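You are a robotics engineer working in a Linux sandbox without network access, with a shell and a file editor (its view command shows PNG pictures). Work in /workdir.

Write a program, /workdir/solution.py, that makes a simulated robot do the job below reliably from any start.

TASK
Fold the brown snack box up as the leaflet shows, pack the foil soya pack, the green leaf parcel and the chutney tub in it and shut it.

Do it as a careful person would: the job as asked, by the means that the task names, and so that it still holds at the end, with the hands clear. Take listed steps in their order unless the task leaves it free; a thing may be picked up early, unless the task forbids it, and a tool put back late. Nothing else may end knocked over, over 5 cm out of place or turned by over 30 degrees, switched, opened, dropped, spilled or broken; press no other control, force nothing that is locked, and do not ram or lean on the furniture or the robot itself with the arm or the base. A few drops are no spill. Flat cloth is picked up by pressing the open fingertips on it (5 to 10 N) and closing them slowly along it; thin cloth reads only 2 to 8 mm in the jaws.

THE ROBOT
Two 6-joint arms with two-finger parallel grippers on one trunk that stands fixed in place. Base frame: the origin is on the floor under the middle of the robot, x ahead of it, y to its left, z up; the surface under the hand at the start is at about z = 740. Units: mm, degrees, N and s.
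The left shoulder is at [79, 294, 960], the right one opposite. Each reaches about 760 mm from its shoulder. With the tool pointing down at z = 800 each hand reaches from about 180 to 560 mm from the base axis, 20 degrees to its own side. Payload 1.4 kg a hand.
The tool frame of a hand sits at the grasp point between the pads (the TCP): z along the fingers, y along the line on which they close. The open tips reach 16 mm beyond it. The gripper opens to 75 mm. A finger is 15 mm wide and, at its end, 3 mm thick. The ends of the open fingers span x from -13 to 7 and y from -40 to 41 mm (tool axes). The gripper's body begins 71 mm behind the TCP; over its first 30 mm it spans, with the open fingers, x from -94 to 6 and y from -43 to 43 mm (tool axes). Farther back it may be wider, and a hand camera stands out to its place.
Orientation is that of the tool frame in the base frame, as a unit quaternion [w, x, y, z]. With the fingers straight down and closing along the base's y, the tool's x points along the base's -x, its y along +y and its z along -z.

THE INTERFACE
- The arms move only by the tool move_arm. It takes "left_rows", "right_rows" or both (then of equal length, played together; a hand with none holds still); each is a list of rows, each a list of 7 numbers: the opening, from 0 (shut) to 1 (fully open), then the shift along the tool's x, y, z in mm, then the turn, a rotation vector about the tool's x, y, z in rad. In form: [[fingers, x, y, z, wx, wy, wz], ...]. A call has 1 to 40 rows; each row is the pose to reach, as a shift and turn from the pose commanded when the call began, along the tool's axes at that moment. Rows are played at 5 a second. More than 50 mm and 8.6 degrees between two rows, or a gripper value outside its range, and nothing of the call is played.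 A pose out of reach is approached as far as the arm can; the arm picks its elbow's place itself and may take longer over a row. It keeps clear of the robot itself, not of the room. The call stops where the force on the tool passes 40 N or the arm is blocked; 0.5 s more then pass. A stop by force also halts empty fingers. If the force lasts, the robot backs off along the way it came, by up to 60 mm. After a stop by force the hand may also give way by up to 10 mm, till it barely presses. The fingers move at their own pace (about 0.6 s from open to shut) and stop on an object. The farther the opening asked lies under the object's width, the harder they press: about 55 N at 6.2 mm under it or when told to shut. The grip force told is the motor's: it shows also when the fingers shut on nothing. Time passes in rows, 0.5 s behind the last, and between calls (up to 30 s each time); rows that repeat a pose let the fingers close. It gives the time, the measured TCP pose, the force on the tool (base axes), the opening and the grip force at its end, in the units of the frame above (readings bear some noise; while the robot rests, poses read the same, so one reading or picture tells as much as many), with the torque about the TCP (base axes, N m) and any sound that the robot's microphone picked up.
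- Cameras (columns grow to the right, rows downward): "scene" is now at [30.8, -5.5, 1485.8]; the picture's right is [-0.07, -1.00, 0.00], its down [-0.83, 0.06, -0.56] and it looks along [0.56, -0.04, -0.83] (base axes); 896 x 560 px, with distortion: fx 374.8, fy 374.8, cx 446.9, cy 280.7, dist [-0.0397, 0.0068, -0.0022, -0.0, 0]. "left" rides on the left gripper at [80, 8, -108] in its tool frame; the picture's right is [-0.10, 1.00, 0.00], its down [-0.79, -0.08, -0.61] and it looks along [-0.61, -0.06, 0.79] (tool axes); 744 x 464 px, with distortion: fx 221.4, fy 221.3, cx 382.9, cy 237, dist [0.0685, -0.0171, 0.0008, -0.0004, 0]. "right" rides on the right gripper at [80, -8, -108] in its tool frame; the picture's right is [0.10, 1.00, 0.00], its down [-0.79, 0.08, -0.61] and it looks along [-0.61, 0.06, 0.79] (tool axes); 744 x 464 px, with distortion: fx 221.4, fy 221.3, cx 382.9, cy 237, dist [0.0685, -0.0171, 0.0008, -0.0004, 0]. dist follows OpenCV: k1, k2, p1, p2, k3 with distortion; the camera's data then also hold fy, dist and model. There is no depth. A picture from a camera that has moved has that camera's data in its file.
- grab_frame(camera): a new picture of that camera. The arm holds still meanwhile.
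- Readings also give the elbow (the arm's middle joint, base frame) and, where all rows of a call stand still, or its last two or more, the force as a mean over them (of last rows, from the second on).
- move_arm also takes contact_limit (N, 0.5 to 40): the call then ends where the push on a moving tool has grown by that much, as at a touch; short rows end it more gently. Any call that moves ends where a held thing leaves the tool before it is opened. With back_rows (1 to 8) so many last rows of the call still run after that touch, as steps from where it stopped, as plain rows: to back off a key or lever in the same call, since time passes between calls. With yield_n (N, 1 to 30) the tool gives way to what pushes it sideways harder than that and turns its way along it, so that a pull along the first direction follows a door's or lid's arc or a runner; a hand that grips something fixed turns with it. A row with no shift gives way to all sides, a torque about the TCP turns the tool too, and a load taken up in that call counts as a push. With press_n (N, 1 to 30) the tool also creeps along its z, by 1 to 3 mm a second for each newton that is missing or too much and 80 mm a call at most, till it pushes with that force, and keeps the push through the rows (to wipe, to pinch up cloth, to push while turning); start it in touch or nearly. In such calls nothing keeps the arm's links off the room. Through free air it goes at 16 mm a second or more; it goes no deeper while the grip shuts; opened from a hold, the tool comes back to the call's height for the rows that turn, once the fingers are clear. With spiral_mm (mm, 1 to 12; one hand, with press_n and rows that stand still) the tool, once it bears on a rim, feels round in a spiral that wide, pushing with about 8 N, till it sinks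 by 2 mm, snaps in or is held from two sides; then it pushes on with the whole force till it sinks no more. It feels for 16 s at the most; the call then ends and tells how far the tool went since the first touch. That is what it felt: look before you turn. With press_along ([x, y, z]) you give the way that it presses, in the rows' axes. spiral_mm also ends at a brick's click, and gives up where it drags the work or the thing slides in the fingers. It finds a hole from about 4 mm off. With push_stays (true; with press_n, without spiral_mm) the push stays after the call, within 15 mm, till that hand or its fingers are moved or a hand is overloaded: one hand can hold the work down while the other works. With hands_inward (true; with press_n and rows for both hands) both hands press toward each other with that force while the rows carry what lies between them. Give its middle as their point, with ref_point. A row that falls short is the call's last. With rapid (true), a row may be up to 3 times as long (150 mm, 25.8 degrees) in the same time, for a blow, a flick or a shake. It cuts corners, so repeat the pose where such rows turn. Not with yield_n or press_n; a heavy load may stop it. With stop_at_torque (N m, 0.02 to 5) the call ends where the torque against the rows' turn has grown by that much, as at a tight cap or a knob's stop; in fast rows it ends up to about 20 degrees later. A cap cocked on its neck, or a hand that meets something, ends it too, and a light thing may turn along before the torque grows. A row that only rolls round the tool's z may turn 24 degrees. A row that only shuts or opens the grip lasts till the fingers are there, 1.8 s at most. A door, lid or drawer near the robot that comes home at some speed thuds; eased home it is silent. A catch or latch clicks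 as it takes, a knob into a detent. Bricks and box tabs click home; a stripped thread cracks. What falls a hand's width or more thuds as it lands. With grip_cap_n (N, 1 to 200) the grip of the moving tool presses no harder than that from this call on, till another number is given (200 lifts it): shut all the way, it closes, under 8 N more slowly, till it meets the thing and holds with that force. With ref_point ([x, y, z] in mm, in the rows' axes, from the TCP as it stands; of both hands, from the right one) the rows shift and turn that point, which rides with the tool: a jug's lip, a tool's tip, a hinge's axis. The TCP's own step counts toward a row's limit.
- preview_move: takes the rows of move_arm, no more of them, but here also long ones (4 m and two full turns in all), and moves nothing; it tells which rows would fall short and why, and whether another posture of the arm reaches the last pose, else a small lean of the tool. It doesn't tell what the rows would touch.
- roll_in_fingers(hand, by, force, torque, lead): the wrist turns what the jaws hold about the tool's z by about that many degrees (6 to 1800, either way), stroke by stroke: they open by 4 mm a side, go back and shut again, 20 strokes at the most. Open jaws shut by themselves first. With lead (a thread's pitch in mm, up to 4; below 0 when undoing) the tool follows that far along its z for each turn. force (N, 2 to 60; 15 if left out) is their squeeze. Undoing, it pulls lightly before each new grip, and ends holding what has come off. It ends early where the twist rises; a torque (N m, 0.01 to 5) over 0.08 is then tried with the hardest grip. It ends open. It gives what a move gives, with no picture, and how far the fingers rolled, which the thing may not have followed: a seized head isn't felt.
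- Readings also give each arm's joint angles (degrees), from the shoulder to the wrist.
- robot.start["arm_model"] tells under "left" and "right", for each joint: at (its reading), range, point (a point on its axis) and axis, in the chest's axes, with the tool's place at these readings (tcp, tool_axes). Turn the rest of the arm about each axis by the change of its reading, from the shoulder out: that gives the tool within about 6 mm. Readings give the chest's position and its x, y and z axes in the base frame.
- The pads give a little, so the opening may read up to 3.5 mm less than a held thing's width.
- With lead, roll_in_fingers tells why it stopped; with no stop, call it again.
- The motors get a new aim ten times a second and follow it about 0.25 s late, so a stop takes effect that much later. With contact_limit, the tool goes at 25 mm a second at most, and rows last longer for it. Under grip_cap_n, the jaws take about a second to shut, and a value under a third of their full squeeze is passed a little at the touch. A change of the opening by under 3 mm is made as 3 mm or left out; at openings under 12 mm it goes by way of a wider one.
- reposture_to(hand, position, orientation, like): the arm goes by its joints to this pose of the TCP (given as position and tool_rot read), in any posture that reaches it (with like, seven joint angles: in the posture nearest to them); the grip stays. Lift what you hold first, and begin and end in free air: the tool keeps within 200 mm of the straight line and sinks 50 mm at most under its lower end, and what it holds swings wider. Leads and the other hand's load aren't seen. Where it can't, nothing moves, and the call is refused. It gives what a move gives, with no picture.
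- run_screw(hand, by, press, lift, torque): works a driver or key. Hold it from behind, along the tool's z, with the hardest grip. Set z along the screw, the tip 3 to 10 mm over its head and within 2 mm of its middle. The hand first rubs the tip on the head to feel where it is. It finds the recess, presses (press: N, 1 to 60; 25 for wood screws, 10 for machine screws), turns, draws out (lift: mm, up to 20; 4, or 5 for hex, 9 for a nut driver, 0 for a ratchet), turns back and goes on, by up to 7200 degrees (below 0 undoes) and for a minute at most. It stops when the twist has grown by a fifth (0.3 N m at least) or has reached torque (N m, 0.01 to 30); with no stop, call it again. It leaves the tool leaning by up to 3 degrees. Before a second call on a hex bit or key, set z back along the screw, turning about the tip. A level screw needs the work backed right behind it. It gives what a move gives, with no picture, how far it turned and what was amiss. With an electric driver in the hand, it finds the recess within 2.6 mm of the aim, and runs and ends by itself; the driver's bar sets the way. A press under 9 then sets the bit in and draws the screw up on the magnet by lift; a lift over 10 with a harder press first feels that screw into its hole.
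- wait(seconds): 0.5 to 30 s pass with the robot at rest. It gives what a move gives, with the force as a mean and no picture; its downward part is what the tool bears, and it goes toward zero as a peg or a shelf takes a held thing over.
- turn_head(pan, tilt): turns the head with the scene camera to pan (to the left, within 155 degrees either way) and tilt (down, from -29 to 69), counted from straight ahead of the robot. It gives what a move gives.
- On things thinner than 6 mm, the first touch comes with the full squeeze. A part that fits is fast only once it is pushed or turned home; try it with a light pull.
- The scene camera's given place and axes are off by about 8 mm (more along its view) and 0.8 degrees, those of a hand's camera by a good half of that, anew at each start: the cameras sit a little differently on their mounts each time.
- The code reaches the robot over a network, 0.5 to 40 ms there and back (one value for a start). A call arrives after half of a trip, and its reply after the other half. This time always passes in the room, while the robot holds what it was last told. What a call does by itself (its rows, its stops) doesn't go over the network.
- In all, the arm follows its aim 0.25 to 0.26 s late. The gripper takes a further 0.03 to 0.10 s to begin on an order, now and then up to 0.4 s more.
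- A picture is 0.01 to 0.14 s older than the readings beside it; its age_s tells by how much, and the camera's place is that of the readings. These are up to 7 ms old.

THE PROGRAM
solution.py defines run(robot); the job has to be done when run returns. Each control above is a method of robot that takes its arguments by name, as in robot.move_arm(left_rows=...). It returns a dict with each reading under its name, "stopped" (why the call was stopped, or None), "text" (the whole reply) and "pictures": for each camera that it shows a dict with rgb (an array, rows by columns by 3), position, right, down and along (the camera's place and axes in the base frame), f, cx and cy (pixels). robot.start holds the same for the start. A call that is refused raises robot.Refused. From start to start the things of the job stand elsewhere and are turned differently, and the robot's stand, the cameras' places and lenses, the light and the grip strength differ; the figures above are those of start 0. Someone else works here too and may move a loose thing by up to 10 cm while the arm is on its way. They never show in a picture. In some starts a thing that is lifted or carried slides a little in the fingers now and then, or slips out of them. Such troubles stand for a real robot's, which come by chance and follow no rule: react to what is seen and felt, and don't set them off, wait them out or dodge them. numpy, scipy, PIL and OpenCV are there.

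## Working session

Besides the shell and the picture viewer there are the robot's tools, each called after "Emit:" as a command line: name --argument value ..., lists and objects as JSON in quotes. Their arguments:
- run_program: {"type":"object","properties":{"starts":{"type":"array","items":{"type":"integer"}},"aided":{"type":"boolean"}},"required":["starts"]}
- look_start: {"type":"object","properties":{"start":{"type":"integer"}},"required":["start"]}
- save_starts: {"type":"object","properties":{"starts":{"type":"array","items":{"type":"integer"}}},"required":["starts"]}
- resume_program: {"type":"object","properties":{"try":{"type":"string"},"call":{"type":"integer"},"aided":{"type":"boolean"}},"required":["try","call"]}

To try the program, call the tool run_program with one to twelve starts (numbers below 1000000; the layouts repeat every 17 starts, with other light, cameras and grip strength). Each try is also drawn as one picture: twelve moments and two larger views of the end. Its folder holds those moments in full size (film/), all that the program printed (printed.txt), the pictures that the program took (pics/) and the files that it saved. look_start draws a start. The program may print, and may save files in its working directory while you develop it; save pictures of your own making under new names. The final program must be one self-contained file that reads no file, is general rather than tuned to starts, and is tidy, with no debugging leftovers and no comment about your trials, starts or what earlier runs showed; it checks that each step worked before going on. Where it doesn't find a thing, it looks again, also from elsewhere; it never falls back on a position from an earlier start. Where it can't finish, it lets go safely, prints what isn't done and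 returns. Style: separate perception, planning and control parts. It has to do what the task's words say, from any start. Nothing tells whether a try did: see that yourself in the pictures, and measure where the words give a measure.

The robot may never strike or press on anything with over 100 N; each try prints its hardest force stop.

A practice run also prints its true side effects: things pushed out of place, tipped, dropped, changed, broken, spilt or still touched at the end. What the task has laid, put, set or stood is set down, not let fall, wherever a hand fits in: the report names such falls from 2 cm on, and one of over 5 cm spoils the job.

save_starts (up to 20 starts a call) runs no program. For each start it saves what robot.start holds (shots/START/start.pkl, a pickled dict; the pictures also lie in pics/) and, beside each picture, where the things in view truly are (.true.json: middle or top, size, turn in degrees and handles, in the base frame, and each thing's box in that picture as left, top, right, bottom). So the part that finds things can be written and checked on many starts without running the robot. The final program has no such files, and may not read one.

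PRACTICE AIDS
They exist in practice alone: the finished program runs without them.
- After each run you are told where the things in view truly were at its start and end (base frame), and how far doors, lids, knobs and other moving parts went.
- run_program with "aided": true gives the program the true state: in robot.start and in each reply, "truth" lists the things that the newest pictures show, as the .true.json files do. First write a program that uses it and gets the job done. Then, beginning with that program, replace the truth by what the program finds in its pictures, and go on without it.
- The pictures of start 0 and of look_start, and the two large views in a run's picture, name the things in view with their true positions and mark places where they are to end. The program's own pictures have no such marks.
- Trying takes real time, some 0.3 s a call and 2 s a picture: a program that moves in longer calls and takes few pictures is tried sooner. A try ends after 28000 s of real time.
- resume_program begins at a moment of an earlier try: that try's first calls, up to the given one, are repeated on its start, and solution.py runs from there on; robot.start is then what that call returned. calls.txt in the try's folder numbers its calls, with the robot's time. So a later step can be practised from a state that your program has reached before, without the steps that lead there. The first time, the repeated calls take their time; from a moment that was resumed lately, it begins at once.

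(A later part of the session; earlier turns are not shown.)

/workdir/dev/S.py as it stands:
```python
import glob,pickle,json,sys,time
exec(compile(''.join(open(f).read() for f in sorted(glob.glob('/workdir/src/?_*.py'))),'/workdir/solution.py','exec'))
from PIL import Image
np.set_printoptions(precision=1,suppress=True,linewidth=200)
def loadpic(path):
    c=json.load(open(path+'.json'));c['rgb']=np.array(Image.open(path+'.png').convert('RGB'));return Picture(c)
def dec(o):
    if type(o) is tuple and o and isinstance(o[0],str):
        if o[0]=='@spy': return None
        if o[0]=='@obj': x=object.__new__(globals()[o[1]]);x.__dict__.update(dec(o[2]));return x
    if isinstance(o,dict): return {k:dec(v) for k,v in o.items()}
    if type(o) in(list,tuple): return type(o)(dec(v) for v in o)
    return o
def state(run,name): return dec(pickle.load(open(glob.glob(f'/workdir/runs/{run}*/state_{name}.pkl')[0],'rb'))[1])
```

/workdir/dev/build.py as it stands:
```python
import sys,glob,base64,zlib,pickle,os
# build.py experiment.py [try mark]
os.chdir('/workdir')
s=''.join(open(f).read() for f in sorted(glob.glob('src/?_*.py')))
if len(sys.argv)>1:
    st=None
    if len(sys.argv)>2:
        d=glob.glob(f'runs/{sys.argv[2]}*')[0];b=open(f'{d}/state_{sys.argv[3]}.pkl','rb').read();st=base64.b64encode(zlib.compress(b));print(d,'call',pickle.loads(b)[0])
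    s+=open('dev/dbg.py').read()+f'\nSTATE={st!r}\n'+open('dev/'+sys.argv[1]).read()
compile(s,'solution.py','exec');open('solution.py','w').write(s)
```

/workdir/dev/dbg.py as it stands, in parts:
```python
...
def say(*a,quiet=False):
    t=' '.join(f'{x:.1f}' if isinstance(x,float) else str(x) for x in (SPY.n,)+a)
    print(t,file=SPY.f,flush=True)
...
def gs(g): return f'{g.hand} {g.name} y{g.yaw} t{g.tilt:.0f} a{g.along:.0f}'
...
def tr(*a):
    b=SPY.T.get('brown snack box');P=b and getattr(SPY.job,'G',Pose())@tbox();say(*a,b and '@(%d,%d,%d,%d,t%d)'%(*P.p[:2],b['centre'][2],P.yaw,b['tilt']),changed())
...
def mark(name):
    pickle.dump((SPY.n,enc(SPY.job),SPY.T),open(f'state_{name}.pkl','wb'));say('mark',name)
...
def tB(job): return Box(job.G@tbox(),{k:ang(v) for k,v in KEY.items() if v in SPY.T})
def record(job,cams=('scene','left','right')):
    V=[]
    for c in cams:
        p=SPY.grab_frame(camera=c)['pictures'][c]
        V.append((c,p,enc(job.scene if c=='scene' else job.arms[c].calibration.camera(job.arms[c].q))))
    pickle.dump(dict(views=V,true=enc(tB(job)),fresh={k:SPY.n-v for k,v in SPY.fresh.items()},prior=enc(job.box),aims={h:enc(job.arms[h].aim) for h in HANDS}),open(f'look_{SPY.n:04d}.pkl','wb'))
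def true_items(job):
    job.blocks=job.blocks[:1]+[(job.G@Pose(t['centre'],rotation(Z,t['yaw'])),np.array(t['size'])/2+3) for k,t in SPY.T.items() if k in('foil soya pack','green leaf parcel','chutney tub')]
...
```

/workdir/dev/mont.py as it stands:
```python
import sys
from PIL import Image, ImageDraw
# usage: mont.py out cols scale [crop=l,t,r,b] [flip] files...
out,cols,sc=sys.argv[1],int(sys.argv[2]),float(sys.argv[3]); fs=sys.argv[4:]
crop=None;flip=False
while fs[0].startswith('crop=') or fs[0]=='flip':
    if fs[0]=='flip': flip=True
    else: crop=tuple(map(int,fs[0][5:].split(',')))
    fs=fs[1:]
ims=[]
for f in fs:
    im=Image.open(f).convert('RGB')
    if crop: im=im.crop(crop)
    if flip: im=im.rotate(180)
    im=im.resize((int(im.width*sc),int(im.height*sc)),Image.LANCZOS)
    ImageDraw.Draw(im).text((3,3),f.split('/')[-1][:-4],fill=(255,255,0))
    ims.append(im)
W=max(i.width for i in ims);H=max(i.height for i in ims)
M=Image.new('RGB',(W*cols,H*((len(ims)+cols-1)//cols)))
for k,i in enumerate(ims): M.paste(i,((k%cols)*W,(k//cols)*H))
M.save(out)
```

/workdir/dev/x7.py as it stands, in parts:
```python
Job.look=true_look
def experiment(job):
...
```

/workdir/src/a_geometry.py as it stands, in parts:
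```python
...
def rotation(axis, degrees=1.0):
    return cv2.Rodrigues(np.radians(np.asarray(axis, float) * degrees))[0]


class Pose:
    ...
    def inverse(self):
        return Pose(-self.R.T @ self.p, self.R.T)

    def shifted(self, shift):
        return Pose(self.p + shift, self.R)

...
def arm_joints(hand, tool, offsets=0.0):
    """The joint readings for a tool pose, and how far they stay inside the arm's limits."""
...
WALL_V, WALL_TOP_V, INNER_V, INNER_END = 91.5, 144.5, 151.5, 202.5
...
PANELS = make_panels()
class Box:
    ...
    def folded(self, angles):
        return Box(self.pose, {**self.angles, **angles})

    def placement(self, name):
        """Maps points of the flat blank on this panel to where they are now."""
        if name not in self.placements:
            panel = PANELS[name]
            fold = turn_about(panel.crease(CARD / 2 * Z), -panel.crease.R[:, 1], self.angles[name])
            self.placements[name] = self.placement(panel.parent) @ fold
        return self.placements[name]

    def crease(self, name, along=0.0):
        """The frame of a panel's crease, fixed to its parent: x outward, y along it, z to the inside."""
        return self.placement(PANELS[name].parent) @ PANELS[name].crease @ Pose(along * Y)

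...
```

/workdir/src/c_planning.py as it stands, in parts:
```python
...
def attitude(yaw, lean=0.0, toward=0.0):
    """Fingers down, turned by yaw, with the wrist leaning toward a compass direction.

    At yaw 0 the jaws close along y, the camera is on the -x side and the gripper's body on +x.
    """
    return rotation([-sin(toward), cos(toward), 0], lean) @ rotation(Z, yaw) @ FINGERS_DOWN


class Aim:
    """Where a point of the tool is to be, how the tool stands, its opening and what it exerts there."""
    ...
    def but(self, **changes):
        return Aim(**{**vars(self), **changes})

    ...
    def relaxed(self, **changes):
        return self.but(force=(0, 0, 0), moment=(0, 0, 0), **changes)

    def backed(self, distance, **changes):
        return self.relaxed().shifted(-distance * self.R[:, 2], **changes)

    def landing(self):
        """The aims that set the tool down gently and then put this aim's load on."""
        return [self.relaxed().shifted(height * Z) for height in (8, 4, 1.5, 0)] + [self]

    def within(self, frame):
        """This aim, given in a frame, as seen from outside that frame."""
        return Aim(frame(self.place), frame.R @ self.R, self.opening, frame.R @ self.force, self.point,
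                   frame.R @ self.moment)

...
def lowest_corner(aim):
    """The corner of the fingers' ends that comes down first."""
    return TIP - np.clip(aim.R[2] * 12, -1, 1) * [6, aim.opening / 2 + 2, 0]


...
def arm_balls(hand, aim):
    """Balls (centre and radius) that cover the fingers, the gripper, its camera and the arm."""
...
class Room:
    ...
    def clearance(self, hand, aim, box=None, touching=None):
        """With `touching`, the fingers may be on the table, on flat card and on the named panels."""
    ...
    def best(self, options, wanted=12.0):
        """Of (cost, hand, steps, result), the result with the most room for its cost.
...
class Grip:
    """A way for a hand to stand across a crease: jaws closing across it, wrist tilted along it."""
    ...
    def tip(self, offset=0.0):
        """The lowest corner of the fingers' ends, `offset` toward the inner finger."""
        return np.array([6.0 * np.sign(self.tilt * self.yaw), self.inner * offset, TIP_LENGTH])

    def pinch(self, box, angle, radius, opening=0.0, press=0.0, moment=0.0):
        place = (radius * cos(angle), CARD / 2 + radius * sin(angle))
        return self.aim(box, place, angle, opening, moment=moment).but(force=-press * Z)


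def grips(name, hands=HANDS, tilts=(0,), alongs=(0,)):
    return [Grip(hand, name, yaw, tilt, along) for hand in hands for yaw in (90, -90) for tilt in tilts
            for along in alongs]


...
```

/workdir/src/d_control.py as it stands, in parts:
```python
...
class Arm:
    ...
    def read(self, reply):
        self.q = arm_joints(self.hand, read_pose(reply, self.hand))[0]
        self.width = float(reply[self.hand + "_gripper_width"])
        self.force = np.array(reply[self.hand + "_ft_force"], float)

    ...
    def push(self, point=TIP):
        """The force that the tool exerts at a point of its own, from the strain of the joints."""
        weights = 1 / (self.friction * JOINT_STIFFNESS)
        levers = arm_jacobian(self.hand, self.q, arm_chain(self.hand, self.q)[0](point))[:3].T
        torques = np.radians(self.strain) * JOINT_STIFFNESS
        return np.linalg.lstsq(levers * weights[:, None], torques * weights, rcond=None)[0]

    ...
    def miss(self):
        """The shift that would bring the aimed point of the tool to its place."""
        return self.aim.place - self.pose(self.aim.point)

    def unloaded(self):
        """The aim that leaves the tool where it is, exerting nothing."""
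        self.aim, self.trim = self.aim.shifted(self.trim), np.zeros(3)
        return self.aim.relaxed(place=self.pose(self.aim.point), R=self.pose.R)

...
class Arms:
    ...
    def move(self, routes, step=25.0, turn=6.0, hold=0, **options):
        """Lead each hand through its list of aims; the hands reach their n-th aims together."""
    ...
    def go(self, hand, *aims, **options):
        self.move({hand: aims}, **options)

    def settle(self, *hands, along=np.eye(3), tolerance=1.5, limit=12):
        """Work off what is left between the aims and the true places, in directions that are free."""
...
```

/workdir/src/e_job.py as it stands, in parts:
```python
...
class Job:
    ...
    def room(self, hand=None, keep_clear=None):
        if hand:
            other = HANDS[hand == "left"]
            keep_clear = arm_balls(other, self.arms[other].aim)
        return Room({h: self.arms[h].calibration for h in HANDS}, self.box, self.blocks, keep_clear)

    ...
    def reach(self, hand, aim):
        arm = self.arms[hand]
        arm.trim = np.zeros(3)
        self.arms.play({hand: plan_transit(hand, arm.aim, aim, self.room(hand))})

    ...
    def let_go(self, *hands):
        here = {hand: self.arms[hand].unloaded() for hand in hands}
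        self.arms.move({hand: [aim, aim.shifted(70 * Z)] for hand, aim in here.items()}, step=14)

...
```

Emit:
resume_program --try "037_start6" --call 244 --aided true

```text
start 6: the program ran to its end; ended at 553 s after 36 calls; force stops 0; side effects: snack box is still touched; snack box front is still touched; snack box inner is still touched; picture: runs/044_start6/film.png
truly, at the start (base frame, mm): brown snack box middle [414.0, -35.0, 741.0], turned 146.0 degrees; foil soya pack middle [343.0, 250.0, 750.0], turned 120.0 degrees; brown snack box inside top [413.0, -37.0, 743.0], turned 146.0 degrees; green leaf parcel middle [519.0, 263.0, 750.0], turned 127.0 degrees; chutney tub middle [639.0, 199.0, 750.0], turned -158.0 degrees; brown snack box right back ear middle [254.0, -69.0, 741.0], turned to 0.0 degrees (shut 90.0, open 0.0); brown snack box right side middle [321.0, 29.0, 741.0], turned to 0.0 degrees (shut 90.0, open 0.0); brown snack box back wall middle [347.0, -133.0, 741.0], turned to -0.0 degrees (shut 90.0, open 0.0); brown snack box right lid wing middle [197.0, -171.0, 741.0], turned to 0.0 degrees (shut 90.0, open 0.0); brown snack box right front ear middle [387.0, 126.0, 741.0], turned to -0.0 degrees (shut 90.0, open 0.0); brown snack box lid middle [284.0, -226.0, 741.0], turned to -0.0 degrees (shut 90.0, open 0.0); brown snack box left back ear middle [441.0, -196.0, 741.0], turned to 0.0 degrees (shut 90.0, open 0.0); brown snack box front wall middle [481.0, 62.0, 741.0], turned to -0.0 degrees (shut 90.0, open 0.0); brown snack box left side middle [507.0, -99.0, 741.0], turned to -0.0 degrees (shut 90.0, open 0.0); brown snack box left lid wing middle [366.0, -287.0, 741.0], turned to 0.0 degrees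 (shut 90.0, open 0.0); brown snack box wall top middle [498.0, 87.0, 741.0], turned to -0.0 degrees (shut 90.0, open 0.0)
truly, at the end (base frame, mm): brown snack box middle [386.0, -26.0, 741.0], turned 178.0 degrees; foil soya pack middle [410.0, 276.0, 750.0], turned 121.0 degrees; brown snack box inside top [386.0, -28.0, 743.0], turned 178.0 degrees; green leaf parcel middle [519.0, 263.0, 750.0], turned 127.0 degrees; chutney tub middle [639.0, 199.0, 750.0], turned -158.0 degrees; brown snack box front wall middle [390.0, 65.0, 768.0], turned to 90.5 degrees (shut 90.0, open 0.0); brown snack box right front ear middle [332.0, 64.0, 768.0], turned to 90.0 degrees (shut 90.0, open 0.0); brown snack box inner wall middle [389.0, 59.0, 772.0], turned to 119.2 degrees (shut 90.0, open 0.0); brown snack box wall top middle [389.0, 62.0, 796.0], turned to 60.3 degrees (shut 90.0, open 0.0); brown snack box right back ear middle [326.0, -116.0, 768.0], turned to 82.8 degrees (shut 90.0, open 0.0); brown snack box left back ear middle [441.0, -120.0, 768.0], turned to 81.9 degrees (shut 90.0, open 0.0); brown snack box back wall middle [382.0, -144.0, 741.0], turned to 0.0 degrees (shut 90.0, open 0.0); brown snack box left front ear middle [447.0, 60.0, 768.0], turned to 90.0 degrees (shut 90.0, open 0.0); brown snack box right side middle [300.0, -23.0, 768.0], turned to 89.8 degrees (shut 90.0, open 0.0); brown snack box left side middle [473.0, -29.0, 768.0], turned to 89.3 degrees (shut 90.0, open 0.0); brown snack box lid middle [378.0, -257.0, 741.0], turned to -0.0 degrees (shut 90.0, open 0.0)
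truly, parts that move: brown snack box right back ear turns from 90 (shut) to 0 (open) degrees: 0 at the start, 0 to 82.8 on the way, 82.8 at the end; brown snack box right side turns from 90 (shut) to 0 (open) degrees: 0 at the start, 0 to 90.2 on the way, 89.8 at the end; brown snack box back wall turns from 90 (shut) to 0 (open) degrees: -0 at the start, -0 to -0 on the way, 0 at the end; brown snack box right lid wing turns from 90 (shut) to 0 (open) degrees: 0 at the start, 0 to 0 on the way, 0 at the end; brown snack box right front ear turns from 90 (shut) to 0 (open) degrees: -0 at the start, -0 to 97.1 on the way, 90 at the end; brown snack box lid turns from 90 (shut) to 0 (open) degrees: -0 at the start, -0 to -0 on the way, -0 at the end; brown snack box left back ear turns from 90 (shut) to 0 (open) degrees: 0 at the start, 0 to 81.9 on the way, 81.9 at the end; brown snack box front wall turns from 90 (shut) to 0 (open) degrees: -0 at the start, -0.1 to 90.6 on the way, 90.5 at the end
```

```bash
bash /workdir/dev/L
```

```text
/workdir/runs/044_start6
244 roll left front wall y-90 t-15 a35
252 ready 0.0 @(392,-15,741,-1,t0) RS=89 LS=83 RFE=91 LFE=80 RBE=83 LBE=82 IW=20
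254 roll [103.9  35.    0. ] [-5.4  1.3  0.3] [-0.8 -0.6 -0.8] @(392,-15,741,-1,t0) 
255 roll [89.3 35.  42.9] [-0.6  0.3 -1.8] [ 0.1 -0.   0.1] @(392,-15,741,-1,t0) FW=11 WT=6 IW=30
256 roll [69.1 35.  61.8] [-1.7  2.1 -4.1] [-1.5  0.1 -0.8] @(392,-15,741,-1,t0) FW=22 WT=9 IW=37
257 roll [48.1 35.  72.2] [ 0.3  5.6 -8.2] [-1.6  0.2 -0.8] @(392,-15,741,-1,t0) FW=38 IW=39
258 roll [31.6 35.  78.9] [ 2.1  6.2 -7.8] [-1.2  0.1 -1.7] @(392,-15,741,-1,t0) FW=51
259 roll [13.6 35.  83.9] [ 1.1  7.3 -5.2] [-1.1  0.2 -1.8] @(392,-15,741,-1,t0) LS=81 LFE=84 FW=64 IW=36
260 roll [-5.1 35.  84.9] [ 1.   7.7 -4.5] [-0.8  0.2 -1.9] @(392,-15,741,-1,t0) LFE=87 FW=78 IW=35
261 roll [-23.6  35.   81.7] [ 1.5  7.8 -4.2] [-0.7  0.2 -2.1] @(392,-15,741,-1,t0) LFE=91 FW=90
262 roll [-30.4  35.   70.5] [ 8.   8.  -7.6] [-0.6 -0.1 -3.9] @(392,-15,741,-1,t0) RFE=95 WT=14 IW=52
263 roll [-31.8  35.   56.6] [ 3.3 10.8 -1.9] [ 1.   0.4 -2.6] @(391,-15,741,-1,t0) RFE=97 LFE=87 FW=79 IW=91
264 roll [-26.2  35.   39. ] [ 9.2 10.7 -7.7] [ 3.9 -0.  -9.8] @(391,-15,741,-1,t0) LS=86 FW=82 IW=106
264 mark rolled
265 squeeze 45.5 [ 5.3  9.7 -3.5] @(391,-15,741,-1,t0) LS=89 RFE=91 LFE=89 FW=86 IW=121
266 squeeze 29.6 [ 5.6  9.6 -4.9] @(391,-15,741,-1,t0) FW=88 WT=12 IW=127
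267 ! stopped stopped in row 3 (left hand): the held thing left the tool; the commanded pose is now the measured one
268 squeeze 18.2 [ 2.9 10.5 -5.2] @(391,-15,741,-1,t0) FW=90 WT=26 IW=131
269 squeeze 9.9 [-1.2 10.2 -4.9] @(391,-15,741,-1,t0) WT=46 IW=128
269 mark squeezed
270 eased 17.7 [ 1.8 10.4 -4.2] @(391,-15,741,-1,t0) WT=36 IW=124
271 drag 12 12 11.4 [-1.  10.6 -0.3] [-0.2  0.6 10.8] @(391,-15,741,-1,t0) WT=48
272 drag 12 22 9.6 [-2.8  7.9 22.2] [ 1.3 -0.5  8.6] @(391,-15,741,-1,t0) WT=57 IW=121
273 drag 12 32 9.6 [-3.4  8.1 21.7] [ 0.  -0.7 20.1] @(391,-15,741,-1,t0) 
274 eased 17.7 [-1.6  5.1 15.1] @(391,-15,741,-1,t0) WT=51
275 drag 18 12 8.6 [-2.8  4.7 15. ] [ 0.5 -1.5  1.4] @(391,-15,741,-1,t0) WT=58
276 drag 18 22 8.8 [-2.7  5.4 14.4] [ 0.2 -0.9 13.3] @(391,-15,741,-1,t0) WT=60
277 drag 18 32 8.8 [-3.5  4.7 21.6] [ 0.5 -1.8 20.1] @(391,-15,741,-1,t0) IW=119
280 look @(391,-15,741,-1,t0) 
280 end @(391,-15,741,-1,t0) 
280 mark end
```

```bash
cd /workdir/dev; cat > x6.py <<'E'
Job.look=true_look
def top_plan(job):
    options=[]
    for along in (-45,-55,-35):
      for lean in (10,20,30,40,50):
        for heading in range(-180,180,30):
          for yaw in range(0,360,30):
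            aim=Aim((-5,along,58),attitude(yaw,lean,heading),0,(0,0,-35))
            aim=aim.but(point=lowest_corner(aim)).within(job.box.crease('front wall'))
            options.append((lean/3,'right',[(at,None,list(PANELS)) for at in (aim,aim.backed(40))],(aim,along,lean,heading,yaw)))
    return job.room('right').best(options)
def experiment(job):
    A=job.arms;C=job.box.crease('front wall')
    aim,*r=top_plan(job);say(r)
    job.let_go('right')
    A.go('left',A['left'].aim.but(opening=13,force=-10*Z),hold=3);tr('eased')
    job.reach('right',aim.backed(40));A.go('right',aim.relaxed().shifted(10*Z));A.settle('right')
    A.go('right',*aim.relaxed().landing(),step=10);mark('ontop')
    for p in (8,16,24,30,35):
        A.go('right',aim.but(force=-p*Z),hold=3);tr('press',p,C.R.T@A['right'].miss(),A['right'].force,A['left'].width)
    A.go('left',A['left'].aim.but(opening=0),hold=5,grip_cap_n=15);tr('sq',A['left'].width)
    job.look();mark('pressed')
    a=A['right'].unloaded();A.go('right',a,a.backed(40));tr('off')
    A.go('left',A['left'].aim.but(opening=40),hold=5);tr('open',A['left'].width)
E
python - <<'E'
from S import *
exec(open('x6.py').read().replace('Job.look=true_look',''))
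j=state('044','end');print(top_plan(j))
E
python build.py x6.py 044 end
```

```text
None
runs/044_start6 call 280
```

```bash
cd /workdir/dev; python - <<'E'
from S import *
j=state('044','end')
R=j.room('right');R0=j.room()
print(j.arms['left'].aim.place, j.arms['left'].aim.R, j.box.crease('front wall').R)
res=[]
for along in (-70,-55,-35,65,75):
  for lean in (10,20,30,40,50,60):
    for heading in range(-180,180,30):
      for yaw in range(0,360,30):
        aim=Aim((-5,along,58),attitude(yaw,lean,heading),0,(0,0,-30))
        aim=aim.but(point=lowest_corner(aim)).within(j.box.crease('front wall'))
        c=R0.clearance('right',aim,None,list(PANELS))
        if c>0: res.append((round(R.clearance('right',aim,None,list(PANELS))),round(c),along,lean,heading,yaw))
res.sort(reverse=True);print(len(res));print(res[:12])
E
```

```text
[359.4  71.6 766. ] [[-1.   0.   0.3]
 [ 0.   1.  -0. ]
 [-0.3 -0.  -1. ]] [[ 0. -1.  0.]
 [ 1.  0.  0.]
 [ 0.  0.  1.]]
988
[(12, 14, -70, 60, -180, 270), (7, 26, -70, 60, -180, 300), (5, 31, -70, 50, -180, 270), (2, 6, -70, 50, -150, 210), (1, 16, -55, 60, -180, 270), (1, 1, -70, 60, -150, 210), (0, 0, -70, 60, -180, 240), (-2, 41, -70, 50, -180, 300), (-2, 19, -70, 60, -150, 30), (-2, 8, -70, 60, -180, 330), (-3, 25, -55, 60, -180, 300), (-4, 8, -35, 60, -150, 270)]
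```

```bash
cd /workdir/dev; python - <<'E'
s=open('x6.py').read()
s=s.replace("aim,*r=top_plan(job);say(r)","aim=Aim((-5,-65,58),attitude(270,52,180),0,(0,0,-30));aim=aim.but(point=lowest_corner(aim)).within(C)")
open('x6.py','w').write(s)
E
python build.py x6.py 044 end
```

```text
runs/044_start6 call 280
```

Emit:
resume_program --try "044_start6" --call 280 --aided true

```text
start 6: the program ran to its end; ended at 559 s after 3 calls; force stops 0; side effects: snack box is still touched; snack box front is still touched; snack box inner is still touched; picture: runs/045_start6/film.png
truly, at the start (base frame, mm): brown snack box middle [414.0, -35.0, 741.0], turned 146.0 degrees; foil soya pack middle [343.0, 250.0, 750.0], turned 120.0 degrees; brown snack box inside top [413.0, -37.0, 743.0], turned 146.0 degrees; green leaf parcel middle [519.0, 263.0, 750.0], turned 127.0 degrees; chutney tub middle [639.0, 199.0, 750.0], turned -158.0 degrees; brown snack box right back ear middle [254.0, -69.0, 741.0], turned to 0.0 degrees (shut 90.0, open 0.0); brown snack box right side middle [321.0, 29.0, 741.0], turned to 0.0 degrees (shut 90.0, open 0.0); brown snack box back wall middle [347.0, -133.0, 741.0], turned to -0.0 degrees (shut 90.0, open 0.0); brown snack box right lid wing middle [197.0, -171.0, 741.0], turned to 0.0 degrees (shut 90.0, open 0.0); brown snack box right front ear middle [387.0, 126.0, 741.0], turned to -0.0 degrees (shut 90.0, open 0.0); brown snack box lid middle [284.0, -226.0, 741.0], turned to -0.0 degrees (shut 90.0, open 0.0); brown snack box left back ear middle [441.0, -196.0, 741.0], turned to 0.0 degrees (shut 90.0, open 0.0); brown snack box front wall middle [481.0, 62.0, 741.0], turned to -0.0 degrees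 (shut 90.0, open 0.0); brown snack box left side middle [507.0, -99.0, 741.0], turned to -0.0 degrees (shut 90.0, open 0.0); brown snack box left lid wing middle [366.0, -287.0, 741.0], turned to 0.0 degrees (shut 90.0, open 0.0); brown snack box wall top middle [498.0, 87.0, 741.0], turned to -0.0 degrees (shut 90.0, open 0.0)
truly, at the end (base frame, mm): brown snack box middle [381.0, -17.0, 742.0], turned 178.0 degrees; foil soya pack middle [410.0, 276.0, 750.0], turned 121.0 degrees; brown snack box inside top [381.0, -19.0, 743.0], turned 178.0 degrees; green leaf parcel middle [519.0, 263.0, 750.0], turned 127.0 degrees; chutney tub middle [639.0, 199.0, 750.0], turned -158.0 degrees; brown snack box front wall middle [384.0, 74.0, 768.0], turned to 90.3 degrees (shut 90.0, open 0.0); brown snack box right front ear middle [327.0, 73.0, 768.0], turned to 89.8 degrees (shut 90.0, open 0.0); brown snack box inner wall middle [384.0, 66.0, 772.0], turned to 119.4 degrees (shut 90.0, open 0.0); brown snack box wall top middle [384.0, 71.0, 796.0], turned to 55.8 degrees (shut 90.0, open 0.0); brown snack box left front ear middle [441.0, 69.0, 768.0], turned to 89.8 degrees (shut 90.0, open 0.0); brown snack box left side middle [468.0, -20.0, 768.0], turned to 89.2 degrees (shut 90.0, open 0.0); brown snack box left back ear middle [436.0, -111.0, 768.0], turned to 81.9 degrees (shut 90.0, open 0.0); brown snack box right side middle [294.0, -15.0, 768.0], turned to 89.8 degrees (shut 90.0, open 0.0); brown snack box right back ear middle [321.0, -107.0, 768.0], turned to 82.7 degrees (shut 90.0, open 0.0); brown snack box back wall middle [377.0, -136.0, 742.0], turned to -0.0 degrees (shut 90.0, open 0.0); brown snack box lid middle [374.0, -249.0, 741.0],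 turned to 0.0 degrees (shut 90.0, open 0.0)
truly, parts that move: brown snack box right back ear turns from 90 (shut) to 0 (open) degrees: 0 at the start, 0 to 82.8 on the way, 82.7 at the end; brown snack box right side turns from 90 (shut) to 0 (open) degrees: 0 at the start, 0 to 90.2 on the way, 89.8 at the end; brown snack box back wall turns from 90 (shut) to 0 (open) degrees: -0 at the start, -0 to -0 on the way, -0 at the end; brown snack box right lid wing turns from 90 (shut) to 0 (open) degrees: 0 at the start, 0 to 0 on the way, 0 at the end; brown snack box right front ear turns from 90 (shut) to 0 (open) degrees: -0 at the start, -0 to 97.1 on the way, 89.8 at the end; brown snack box lid turns from 90 (shut) to 0 (open) degrees: -0 at the start, -0 to -0 on the way, 0 at the end; brown snack box left back ear turns from 90 (shut) to 0 (open) degrees: 0 at the start, 0 to 81.9 on the way, 81.9 at the end; brown snack box front wall turns from 90 (shut) to 0 (open) degrees: -0 at the start, -0.1 to 90.6 on the way, 90.3 at the end
```

```bash
bash /workdir/dev/L
```

```text
/workdir/runs/045_start6
282 eased @(387,-7,742,-1,t0) RS=90 LS=89 RFE=90 LFE=90 RBE=83 LBE=82 FW=90 WT=56 IW=119
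283 ! right hand out of reach, approached as far as the arm can row 6 (row 6: the arm would meet the other arm; short by 4.0 mm and 3.0 degrees)
283 Stopped('right hand out of reach, approached as far as the arm can') ["experiment:job.reach('right',aim.backed(40));A.go('right',aim.relaxed()", 'reach:self.arms.play({hand: plan_transit(hand, arm.aim, aim, self.', 'play:raise (Slipped if slipped else Stopped)(trouble)']
283 end @(386,-6,742,-1,t0) 
283 mark end
```

```bash
cd /workdir/dev; cat > x6.py <<'E'
Job.look=true_look
def plan(job,grip):
    box=job.box;frame = box.crease("front wall", grip.along).inverse()
    def pushing(wall, top, inner, radius, angle, opening, push, pull):
        face = frame @ box.folded({"front wall": wall, "wall top": top, "inner wall": inner}).placement("inner wall")
        place = face((0, INNER_V + radius, 0))[::2]
        return grip.aim(box, place, angle, opening, face.R @ [0, pull, push], grip.tip(opening / 2 + 2))
    route = [grip.aim(box, (111 + out, 2), 45, 0, (0, 0, 0), grip.tip(-3)) for out in (14, -16)]
    for share in np.linspace(0, 1, 8)[1:]:
        route.append(pushing(share*90, 10, 8, max(28, 40 - 24 * share),45 + 35 * share, 0, 3, 0))
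    route += [pushing(90, 35, 15, 28, 85, 20, 7, 1),pushing(90, 60, 15, 28, 85, 35, 7, 1), pushing(88, 88, 15, 30, 85, 70, 7, 1), pushing(88, 90, 45, 32, 88, 70, 9, 3)]
    return route
def experiment(job):
    self=job;A=job.arms;true_items(job);box=job.box
    grip=Grip('left','front wall',-90,-15,20);route=plan(job,grip)
    name='left side';angle=box.angles[name]
    keep=np.vstack([arm_balls("left", aim) for aim in route])
    g=job.room(keep_clear=keep).best([(g.cost,'right',[(g.pinch(box,angle,24,30,press).backed(up) if up else g.pinch(box,angle,24,30,press),None,[name]) for up,press in((0,20),(55,0))],g) for g in grips(name,['right'],(0,-20,20,-40,40),(0,-45,45))])
    say(gs(g))
    A.go('left',A['left'].aim.but(opening=0),grip_cap_n=200)
    job.reach('left',route[0].shifted(40*Z));A.go('left',route[0],step=12);A.settle('left')
    job.reach('right',g.pinch(box,angle,24,30).backed(55));A.go('right',g.pinch(box,angle,24,30),step=12);A.settle('right')
    A.go('right',g.pinch(box,angle,24),hold=5,grip_cap_n=50)
    A.go('right',g.pinch(box,angle-8,24).shifted(32*Z),step=10);tr('lifted',SPY.T['IW']['centre']);record(job)
    A.go('left',route[1],step=8);tr('under')
    holding=g.pinch(box,90,24,0,20,0.1)
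    A.move({'left':[route[2]],'right':[g.pinch(box,90,24)]},step=8);A.go('right',holding);tr('down');mark('down')
    C = self.box.crease("front wall")
    for aim in route[2:]:
        self.arms.move({"left": [aim], "right": [holding.but(force=holding.force - 0.6 * aim.force * [1, 1, 0])]}, step=10)
        tr('roll', C.inverse()(aim.place), C.R.T @ self.arms["left"].miss(), C.R.T @ self.arms["left"].push(aim.point))
    mark('rolled')
    for opening, reach, height, press in ((45, 28, 30, 6), (30, 22, 26, 6), (18, 13, 24, 6), (0, 5, 24, 8)):
        aim = grip.aim(self.box, (-reach, height), 90, opening, (0, 0, -press), grip.tip(opening / 2))
        self.arms.move({"left": [aim], "right": [holding]}, hold=2, grip_cap_n=40)
        tr('squeeze', self.arms["left"].width, C.R.T @ self.arms["left"].miss())
    mark('squeezed');record(job)
    A.go('left',aim.relaxed(opening=30),hold=4);tr('opened')
E
python - <<'E'
from S import *
exec(open('x6.py').read().replace('Job.look=true_look',''))
job=state('035','ears');box=job.box
grip=Grip('left','front wall',-90,-15,20);route=plan(job,grip)
print([round(job.room().clearance('left',a,None,list(PANELS))) for a in route])
name='left side';angle=box.angles[name]
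keep=np.vstack([arm_balls("left", aim) for aim in route])
g=job.room(keep_clear=keep).best([(g.cost,'right',[(g.pinch(box,angle,24,30,press).backed(up) if up else g.pinch(box,angle,24,30,press),None,[name]) for up,press in((0,20),(55,0))],g) for g in grips(name,['right'],(0,-20,20,-40,40),(0,-45,45))])
print(vars(g))
E
python build.py x6.py 035 ears
```

```text
[-11, -1, 27, 49, 66, 66, 68, 70, 70, 67, 65, 60, 54]
{'hand': 'right', 'name': 'left side', 'yaw': 90, 'tilt': 20, 'along': -45, 'inner': np.int64(1), 'cost': 5.583333333333334}
runs/035_start6 call 218
```

```bash
cd /workdir/dev; sed -i "s/Grip('left','front wall',-90,-15,20)/Grip('left','front wall',-90,-15,30)/; s/(111 + out, 2), 45,/(111 + out, 2), 48,/; s/for out in (14, -16)/for out in (10, -14)/" x6.py; python build.py x6.py 035 ears
```

```text
runs/035_start6 call 218
```

Emit:
resume_program --try "035_start6" --call 218 --aided true

```text
start 6: the program ran to its end; ended at 500 s after 38 calls; force stops 0; side effects: snack box inner is still touched; snack box left side is still touched; picture: runs/046_start6/film.png
truly, at the start (base frame, mm): brown snack box middle [414.0, -35.0, 741.0], turned 146.0 degrees; foil soya pack middle [343.0, 250.0, 750.0], turned 120.0 degrees; brown snack box inside top [413.0, -37.0, 743.0], turned 146.0 degrees; green leaf parcel middle [519.0, 263.0, 750.0], turned 127.0 degrees; chutney tub middle [639.0, 199.0, 750.0], turned -158.0 degrees; brown snack box right back ear middle [254.0, -69.0, 741.0], turned to 0.0 degrees (shut 90.0, open 0.0); brown snack box right side middle [321.0, 29.0, 741.0], turned to 0.0 degrees (shut 90.0, open 0.0); brown snack box back wall middle [347.0, -133.0, 741.0], turned to -0.0 degrees (shut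 90.0, open 0.0); brown snack box right lid wing middle [197.0, -171.0, 741.0], turned to 0.0 degrees (shut 90.0, open 0.0); brown snack box right front ear middle [387.0, 126.0, 741.0], turned to -0.0 degrees (shut 90.0, open 0.0); brown snack box lid middle [284.0, -226.0, 741.0], turned to -0.0 degrees (shut 90.0, open 0.0); brown snack box left back ear middle [441.0, -196.0, 741.0], turned to 0.0 degrees (shut 90.0, open 0.0); brown snack box front wall middle [481.0, 62.0, 741.0], turned to -0.0 degrees (shut 90.0, open 0.0); brown snack box left side middle [507.0, -99.0, 741.0], turned to -0.0 degrees (shut 90.0, open 0.0); brown snack box left lid wing middle [366.0, -287.0, 741.0], turned to 0.0 degrees (shut 90.0, open 0.0); brown snack box wall top middle [498.0, 87.0, 741.0], turned to -0.0 degrees (shut 90.0, open 0.0)
truly, at the end (base frame, mm): brown snack box middle [388.0, -33.0, 742.0], turned 177.0 degrees; foil soya pack middle [410.0, 276.0, 750.0], turned 120.0 degrees; brown snack box inside top [388.0, -35.0, 743.0], turned 177.0 degrees; green leaf parcel middle [519.0, 263.0, 750.0], turned 127.0 degrees; chutney tub middle [639.0, 199.0, 750.0], turned -158.0 degrees; brown snack box right front ear middle [335.0, 58.0, 768.0], turned to 89.5 degrees (shut 90.0, open 0.0); brown snack box front wall middle [393.0, 59.0, 768.0], turned to 88.8 degrees (shut 90.0, open 0.0); brown snack box inner wall middle [392.0, 46.0, 772.0], turned to 97.2 degrees (shut 90.0, open 0.0); brown snack box wall top middle [393.0, 56.0, 796.0], turned to 69.5 degrees (shut 90.0, open 0.0); brown snack box left back ear middle [440.0, -129.0, 768.0], turned to 82.4 degrees (shut 90.0, open 0.0); brown snack box left side middle [474.0, -38.0, 768.0], turned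 to 90.8 degrees (shut 90.0, open 0.0); brown snack box right side middle [301.0, -29.0, 768.0], turned to 89.6 degrees (shut 90.0, open 0.0); brown snack box back wall middle [381.0, -152.0, 742.0], turned to 0.0 degrees (shut 90.0, open 0.0); brown snack box right back ear middle [325.0, -122.0, 768.0], turned to 83.2 degrees (shut 90.0, open 0.0); brown snack box left lid wing middle [477.0, -274.0, 742.0], turned to 0.1 degrees (shut 90.0, open 0.0); brown snack box lid middle [375.0, -264.0, 742.0], turned to -0.0 degrees (shut 90.0, open 0.0)
truly, parts that move: brown snack box right back ear turns from 90 (shut) to 0 (open) degrees: 0 at the start, -40.8 to 162.3 on the way, 83.2 at the end; brown snack box right side turns from 90 (shut) to 0 (open) degrees: 0 at the start, 0 to 151.4 on the way, 89.6 at the end; brown snack box back wall turns from 90 (shut) to 0 (open) degrees: -0 at the start, -0.8 to 0.6 on the way, 0 at the end; brown snack box right lid wing turns from 90 (shut) to 0 (open) degrees: 0 at the start, 0 to 0 on the way, 0 at the end; brown snack box right front ear turns from 90 (shut) to 0 (open) degrees: -0 at the start, -40.4 to 162.4 on the way, 89.5 at the end; brown snack box lid turns from 90 (shut) to 0 (open) degrees: -0 at the start, -0.1 to 0.4 on the way, -0 at the end; brown snack box left back ear turns from 90 (shut) to 0 (open) degrees: 0 at the start, -19.7 to 159.1 on the way, 82.4 at the end; brown snack box front wall turns from 90 (shut) to 0 (open) degrees: -0 at the start, -1.6 to 90.5 on the way, 88.8 at the end
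```

```bash
bash /workdir/dev/L
```

```text
/workdir/runs/046_start6
218 right left side y90 t20 a-45
230 lifted [392.0, 150.0, 761.0] @(391,-17,762,-1,t9) RS=89 LS=66 RFE=91 LFE=80 RBE=83 LBE=82
234 under @(392,-22,761,-1,t9) 
236 down @(394,-26,741,-1,t0) LS=90 FW=15 WT=10 IW=9
236 mark down
237 roll [90.3 30.  33.5] [ 1.5 -1.2 -4.7] [-1.4 -0.1  0.5] @(394,-26,741,-1,t0) 
238 roll [78.4 30.  50.4] [ 0.6 -1.5 -4.3] [-2.4 -0.5 -0.4] @(394,-26,741,-1,t0) FW=20 WT=16 IW=13
239 roll [63.7 30.  63.8] [ 2.8 -1.5 -3.5] [-1.7 -0.3 -0.4] @(394,-26,741,-1,t0) LFE=82 FW=22 WT=32
240 roll [47.6 30.  74.8] [ 3.7  2.3 -6.1] [-2.2 -0.4 -1.5] @(394,-26,741,-1,t0) LFE=87 FW=39 WT=30 IW=10
241 roll [30.1 30.  83.5] [ 6.5  3.8 -7.7] [-1.2  0.1 -1.3] @(394,-26,741,-1,t0) FW=55 WT=26 IW=8
242 roll [11.1 30.  88.2] [ 8.5  6.5 -5.5] [-1.1  0.2 -2.4] @(394,-26,741,-1,t0) LFE=89 FW=70 WT=25
243 roll [-8.4 30.  88.5] [ 9.4  7.3 -3.8] [-0.7  0.2 -1.8] @(394,-25,741,-1,t0) FW=83
244 roll [-24.5  30.   79.4] [19.1  6.6 -2.4] [-1.1  0.2 -2.2] @(394,-25,741,-1,t0) FW=90 WT=42 IW=12
245 roll [-32.7  30.   66.7] [16.6  7.6 -0.4] [ 0.3  0.3 -2.8] @(394,-25,741,-1,t0) WT=64
246 roll [-34.9  30.   50.7] [11.5  7.6  0.5] [ 2.8  0.4 -2.5] @(394,-25,741,-1,t0) RFE=89 FW=80 WT=89 IW=20
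247 roll [-29.6  30.   34. ] [7.3 7.4 4.7] [ 5.6  0.5 -5. ] @(394,-25,741,-1,t0) FW=86 WT=57 IW=87
247 mark rolled
248 squeeze 45.0 [2.7 2.4 8.8] @(393,-23,741,-2,t0) FW=88 WT=81 IW=72
249 squeeze 31.2 [4.8 3.2 7.1] @(393,-23,741,-2,t0) IW=76
250 ! stopped stopped in row 3 (left hand): the held thing left the tool; the commanded pose is now the measured one
251 squeeze 18.5 [4.7 3.9 9.3] @(393,-23,741,-2,t0) WT=74 IW=97
252 squeeze 8.6 [1.1 4.  9.3] @(393,-22,741,-2,t0) FW=90 WT=70 IW=110
252 mark squeezed
256 opened @(393,-22,742,-2,t0) IW=97
256 end @(393,-22,742,-2,t0) 
256 mark end
```

```bash
cd /workdir/dev; cp x6.py x8.py; cat > x6.py <<'E'
Job.look=true_look
def lock(box,tilt,turn,opening,height,push,press,along=12):
    R=rotation(X,-tilt)@attitude(-90-turn)
    inner=np.array([6,-opening/2,16.]);outer=np.array([0,opening/2,16.])
    down=-press*Z
    return Aim((-8.5,along,height),R,opening,push*X+down,inner,np.cross(R@(outer-inner),down)/1000).within(box.crease('front wall'))
def route(box):
    return [lock(box,25,0,30,20,8,0,22),lock(box,45,0,60,22,9,0),lock(box,45,30,75,22,9,0),lock(box,45,60,75,22,9,0),lock(box,45,81,70,22,9,0),lock(box,45,81,58,20,9,0),lock(box,45,81,58,17,9,3)]
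def experiment(job):
    self=job;A=job.arms;job.box=box=tB(job);C=box.crease('front wall')
    holding=A['right'].aim
    for aim in route(box):
        self.arms.move({"left": [aim], "right": [holding.but(force=holding.force - 0.6 * aim.force * [1, 1, 0])]}, step=10)
        tr('turn', C.R.T @ self.arms["left"].miss())
    mark('turned');record(job)
    for p in (10,17,24,30,35):
        A.go('left',lock(box,45,81,58,16,9,p),hold=3);tr('press',p,C.R.T @ self.arms["left"].miss(),A['left'].force)
    record(job);mark('pressed')
    A.go('left',lock(box,45,81,58,20,9,0));A.move({'left':[lock(box,45,81,58,26,0,0).shifted(C.R@[-30,0,0])],'right':[holding]},step=10);tr('off')
E
python - <<'E'
from S import *
exec(open('x6.py').read().replace('Job.look=true_look',''))
job=state('046','squeezed');box=job.box.folded({'front wall':90,'wall top':90,'inner wall':90})
for a in route(box)+[lock(box,45,81,58,16,9,35)]: print(round(job.room().clearance('left',a,None,['front wall','wall top','inner wall','left front ear','right front ear'])),round(job.room('left').clearance('left',a,None,list(PANELS))),arm_joints('left',a.tool)[0])
E
python build.py x6.py 046 squeezed
```

```text
36 33 [ 38.2  29.  118.8  11.8 104.8  34.5]
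18 18 [ 41.9  24.4 137.9 -19.4 117.6  31.5]
19 36 [ 43.9  25.6 132.  -13.8 118.8   3.3]
9 21 [ 48.1  29.2 126.2  -9.6 121.2 -22.7]
2 7 [ 51.5  32.3 123.9  -8.6 123.1 -40.4]
1 16 [ 52.1  33.2 124.4  -9.7 123.4 -39.7]
-1 17 [ 52.1  33.7 124.5 -10.3 123.4 -39.7]
-1 13 [ 52.1  33.9 124.5 -10.5 123.4 -39.7]
runs/046_start6 call 252
```

```bash
cd /workdir/dev; sed -i "s/press,along=12/press,along=5/" x6.py; python build.py x6.py 046 squeezed
```

```text
runs/046_start6 call 252
```

Emit:
resume_program --try "046_start6" --call 252 --aided true

```text
start 6: the program ran to its end; ended at 513 s after 13 calls; force stops 0; side effects: snack box inner is still touched; snack box left side is still touched; snack box right side is still touched; picture: runs/047_start6/film.png
truly, at the start (base frame, mm): brown snack box middle [414.0, -35.0, 741.0], turned 146.0 degrees; foil soya pack middle [343.0, 250.0, 750.0], turned 120.0 degrees; brown snack box inside top [413.0, -37.0, 743.0], turned 146.0 degrees; green leaf parcel middle [519.0, 263.0, 750.0], turned 127.0 degrees; chutney tub middle [639.0, 199.0, 750.0], turned -158.0 degrees; brown snack box right back ear middle [254.0, -69.0, 741.0], turned to 0.0 degrees (shut 90.0, open 0.0); brown snack box right side middle [321.0, 29.0, 741.0], turned to 0.0 degrees (shut 90.0, open 0.0); brown snack box back wall middle [347.0, -133.0, 741.0], turned to -0.0 degrees (shut 90.0, open 0.0); brown snack box right lid wing middle [197.0, -171.0, 741.0], turned to 0.0 degrees (shut 90.0, open 0.0); brown snack box right front ear middle [387.0, 126.0, 741.0], turned to -0.0 degrees (shut 90.0, open 0.0); brown snack box lid middle [284.0, -226.0, 741.0], turned to -0.0 degrees (shut 90.0, open 0.0);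 brown snack box left back ear middle [441.0, -196.0, 741.0], turned to 0.0 degrees (shut 90.0, open 0.0); brown snack box front wall middle [481.0, 62.0, 741.0], turned to -0.0 degrees (shut 90.0, open 0.0); brown snack box left side middle [507.0, -99.0, 741.0], turned to -0.0 degrees (shut 90.0, open 0.0); brown snack box left lid wing middle [366.0, -287.0, 741.0], turned to 0.0 degrees (shut 90.0, open 0.0); brown snack box wall top middle [498.0, 87.0, 741.0], turned to -0.0 degrees (shut 90.0, open 0.0)
truly, at the end (base frame, mm): brown snack box middle [400.0, -20.0, 742.0], turned 171.0 degrees; brown snack box inside top [400.0, -22.0, 743.0], turned 171.0 degrees; green leaf parcel middle [519.0, 263.0, 750.0], turned 127.0 degrees; chutney tub middle [639.0, 199.0, 750.0], turned -158.0 degrees; brown snack box wall top middle [414.0, 67.0, 796.0], turned to 69.3 degrees (shut 90.0, open 0.0); brown snack box inner wall middle [413.0, 60.0, 772.0], turned to 100.9 degrees (shut 90.0, open 0.0); brown snack box front wall middle [414.0, 70.0, 769.0], turned to 89.2 degrees (shut 90.0, open 0.0); brown snack box left back ear middle [442.0, -120.0, 768.0], turned to 82.4 degrees (shut 90.0, open 0.0); brown snack box left side middle [485.0, -34.0, 769.0], turned to 91.5 degrees (shut 90.0, open 0.0); brown snack box right front ear middle [357.0, 76.0, 769.0], turned to 89.5 degrees (shut 90.0, open 0.0); brown snack box right side middle [314.0, -7.0, 768.0], turned to 88.3 degrees (shut 90.0, open 0.0); brown snack box back wall middle [381.0, -137.0, 742.0], turned to 0.1 degrees (shut 90.0, open 0.0); brown snack box right back ear middle [328.0, -102.0, 769.0], turned to 83.1 degrees (shut 90.0, open 0.0); brown snack box left lid wing middle [465.0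, -268.0, 742.0], turned to 0.2 degrees (shut 90.0, open 0.0); brown snack box lid middle [364.0, -249.0, 742.0], turned to -0.0 degrees (shut 90.0, open 0.0); brown snack box right lid wing middle [262.0, -236.0, 742.0], turned to 0.1 degrees (shut 90.0, open 0.0)
truly, parts that move: brown snack box right back ear turns from 90 (shut) to 0 (open) degrees: 0 at the start, 0 to 83.4 on the way, 83.1 at the end; brown snack box right side turns from 90 (shut) to 0 (open) degrees: 0 at the start, 0 to 90.1 on the way, 88.3 at the end; brown snack box back wall turns from 90 (shut) to 0 (open) degrees: -0 at the start, -0.8 to 0.2 on the way, 0.1 at the end; brown snack box right lid wing turns from 90 (shut) to 0 (open) degrees: 0 at the start, 0 to 0.1 on the way, 0.1 at the end; brown snack box right front ear turns from 90 (shut) to 0 (open) degrees: -0 at the start, -0 to 91.1 on the way, 89.5 at the end; brown snack box lid turns from 90 (shut) to 0 (open) degrees: -0 at the start, -0 to -0 on the way, -0 at the end; brown snack box left back ear turns from 90 (shut) to 0 (open) degrees: 0 at the start, 0 to 82.5 on the way, 82.4 at the end; brown snack box front wall turns from 90 (shut) to 0 (open) degrees: -0 at the start, -0.3 to 90.5 on the way, 89.2 at the end
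```

```bash
bash /workdir/dev/L
```

```text
/workdir/runs/047_start6
253 turn [-4.   0.4  4. ] @(398,-17,743,-5,t1) RS=90 LS=92 RFE=90 LFE=90 RBE=83 LBE=82 FW=89 WT=71 IW=103
254 turn [-8.4 -9.3  7.3] @(401,-14,742,-8,t0) 
255 turn [-10.5  -7.3   8. ] @(402,-13,742,-8,t0) IW=108
256 turn [-11.1  -2.7   2. ] @(402,-13,741,-8,t0) WT=70
257 turn [-11.8   1.   -1.6] @(403,-13,741,-9,t0) IW=109
258 turn [-13.2   3.4  -5. ] @(404,-12,741,-9,t0) 
259 turn [-14.5   2.7  -8.3] @(404,-12,741,-9,t0) 
259 mark turned
263 press 10 [-16.1   3.1  -9.8] [-2.1 -7.6 19.4] @(404,-12,741,-9,t0) 
264 press 17 [-17.7   1.8  -6.2] [ 0.8 -7.9 26.3] @(404,-12,741,-9,t0) 
265 ! stopped stopped in row 5 (left hand): the arm was blocked; the commanded pose is now the measured one
265 Stopped('stopped in row 5 (left hand): the arm was blocked; the commanded pose is now the measured one') ["experiment:A.go('left',lock(box,45,81,58,16,9,p),hold=3);tr('press',p,C", 'go:self.move({hand: aims}, **options)', 'move:self.play({hand: path[1:] + path[-1:] * hold for hand, path ', 'play:raise (Slipped if slipped else Stopped)(trouble)']
265 end @(405,-9,742,-8,t0) IW=101
265 mark end
```

```bash
cd /workdir; ls runs/047_start6/pics; f=$(ls runs/047_start6/pics/*scene.png | tail -1); python dev/mont.py /tmp/m.png 1 3 crop=330,200,600,420 $f; python dev/mont.py /tmp/m2.png 2 0.9 flip $(ls runs/047_start6/pics/*left.png | tail -1) $(ls runs/047_start6/pics/*right.png | tail -1)
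```

```text
302_scene.json
302_scene.png
303_left.json
303_left.png
304_right.json
304_right.png
```

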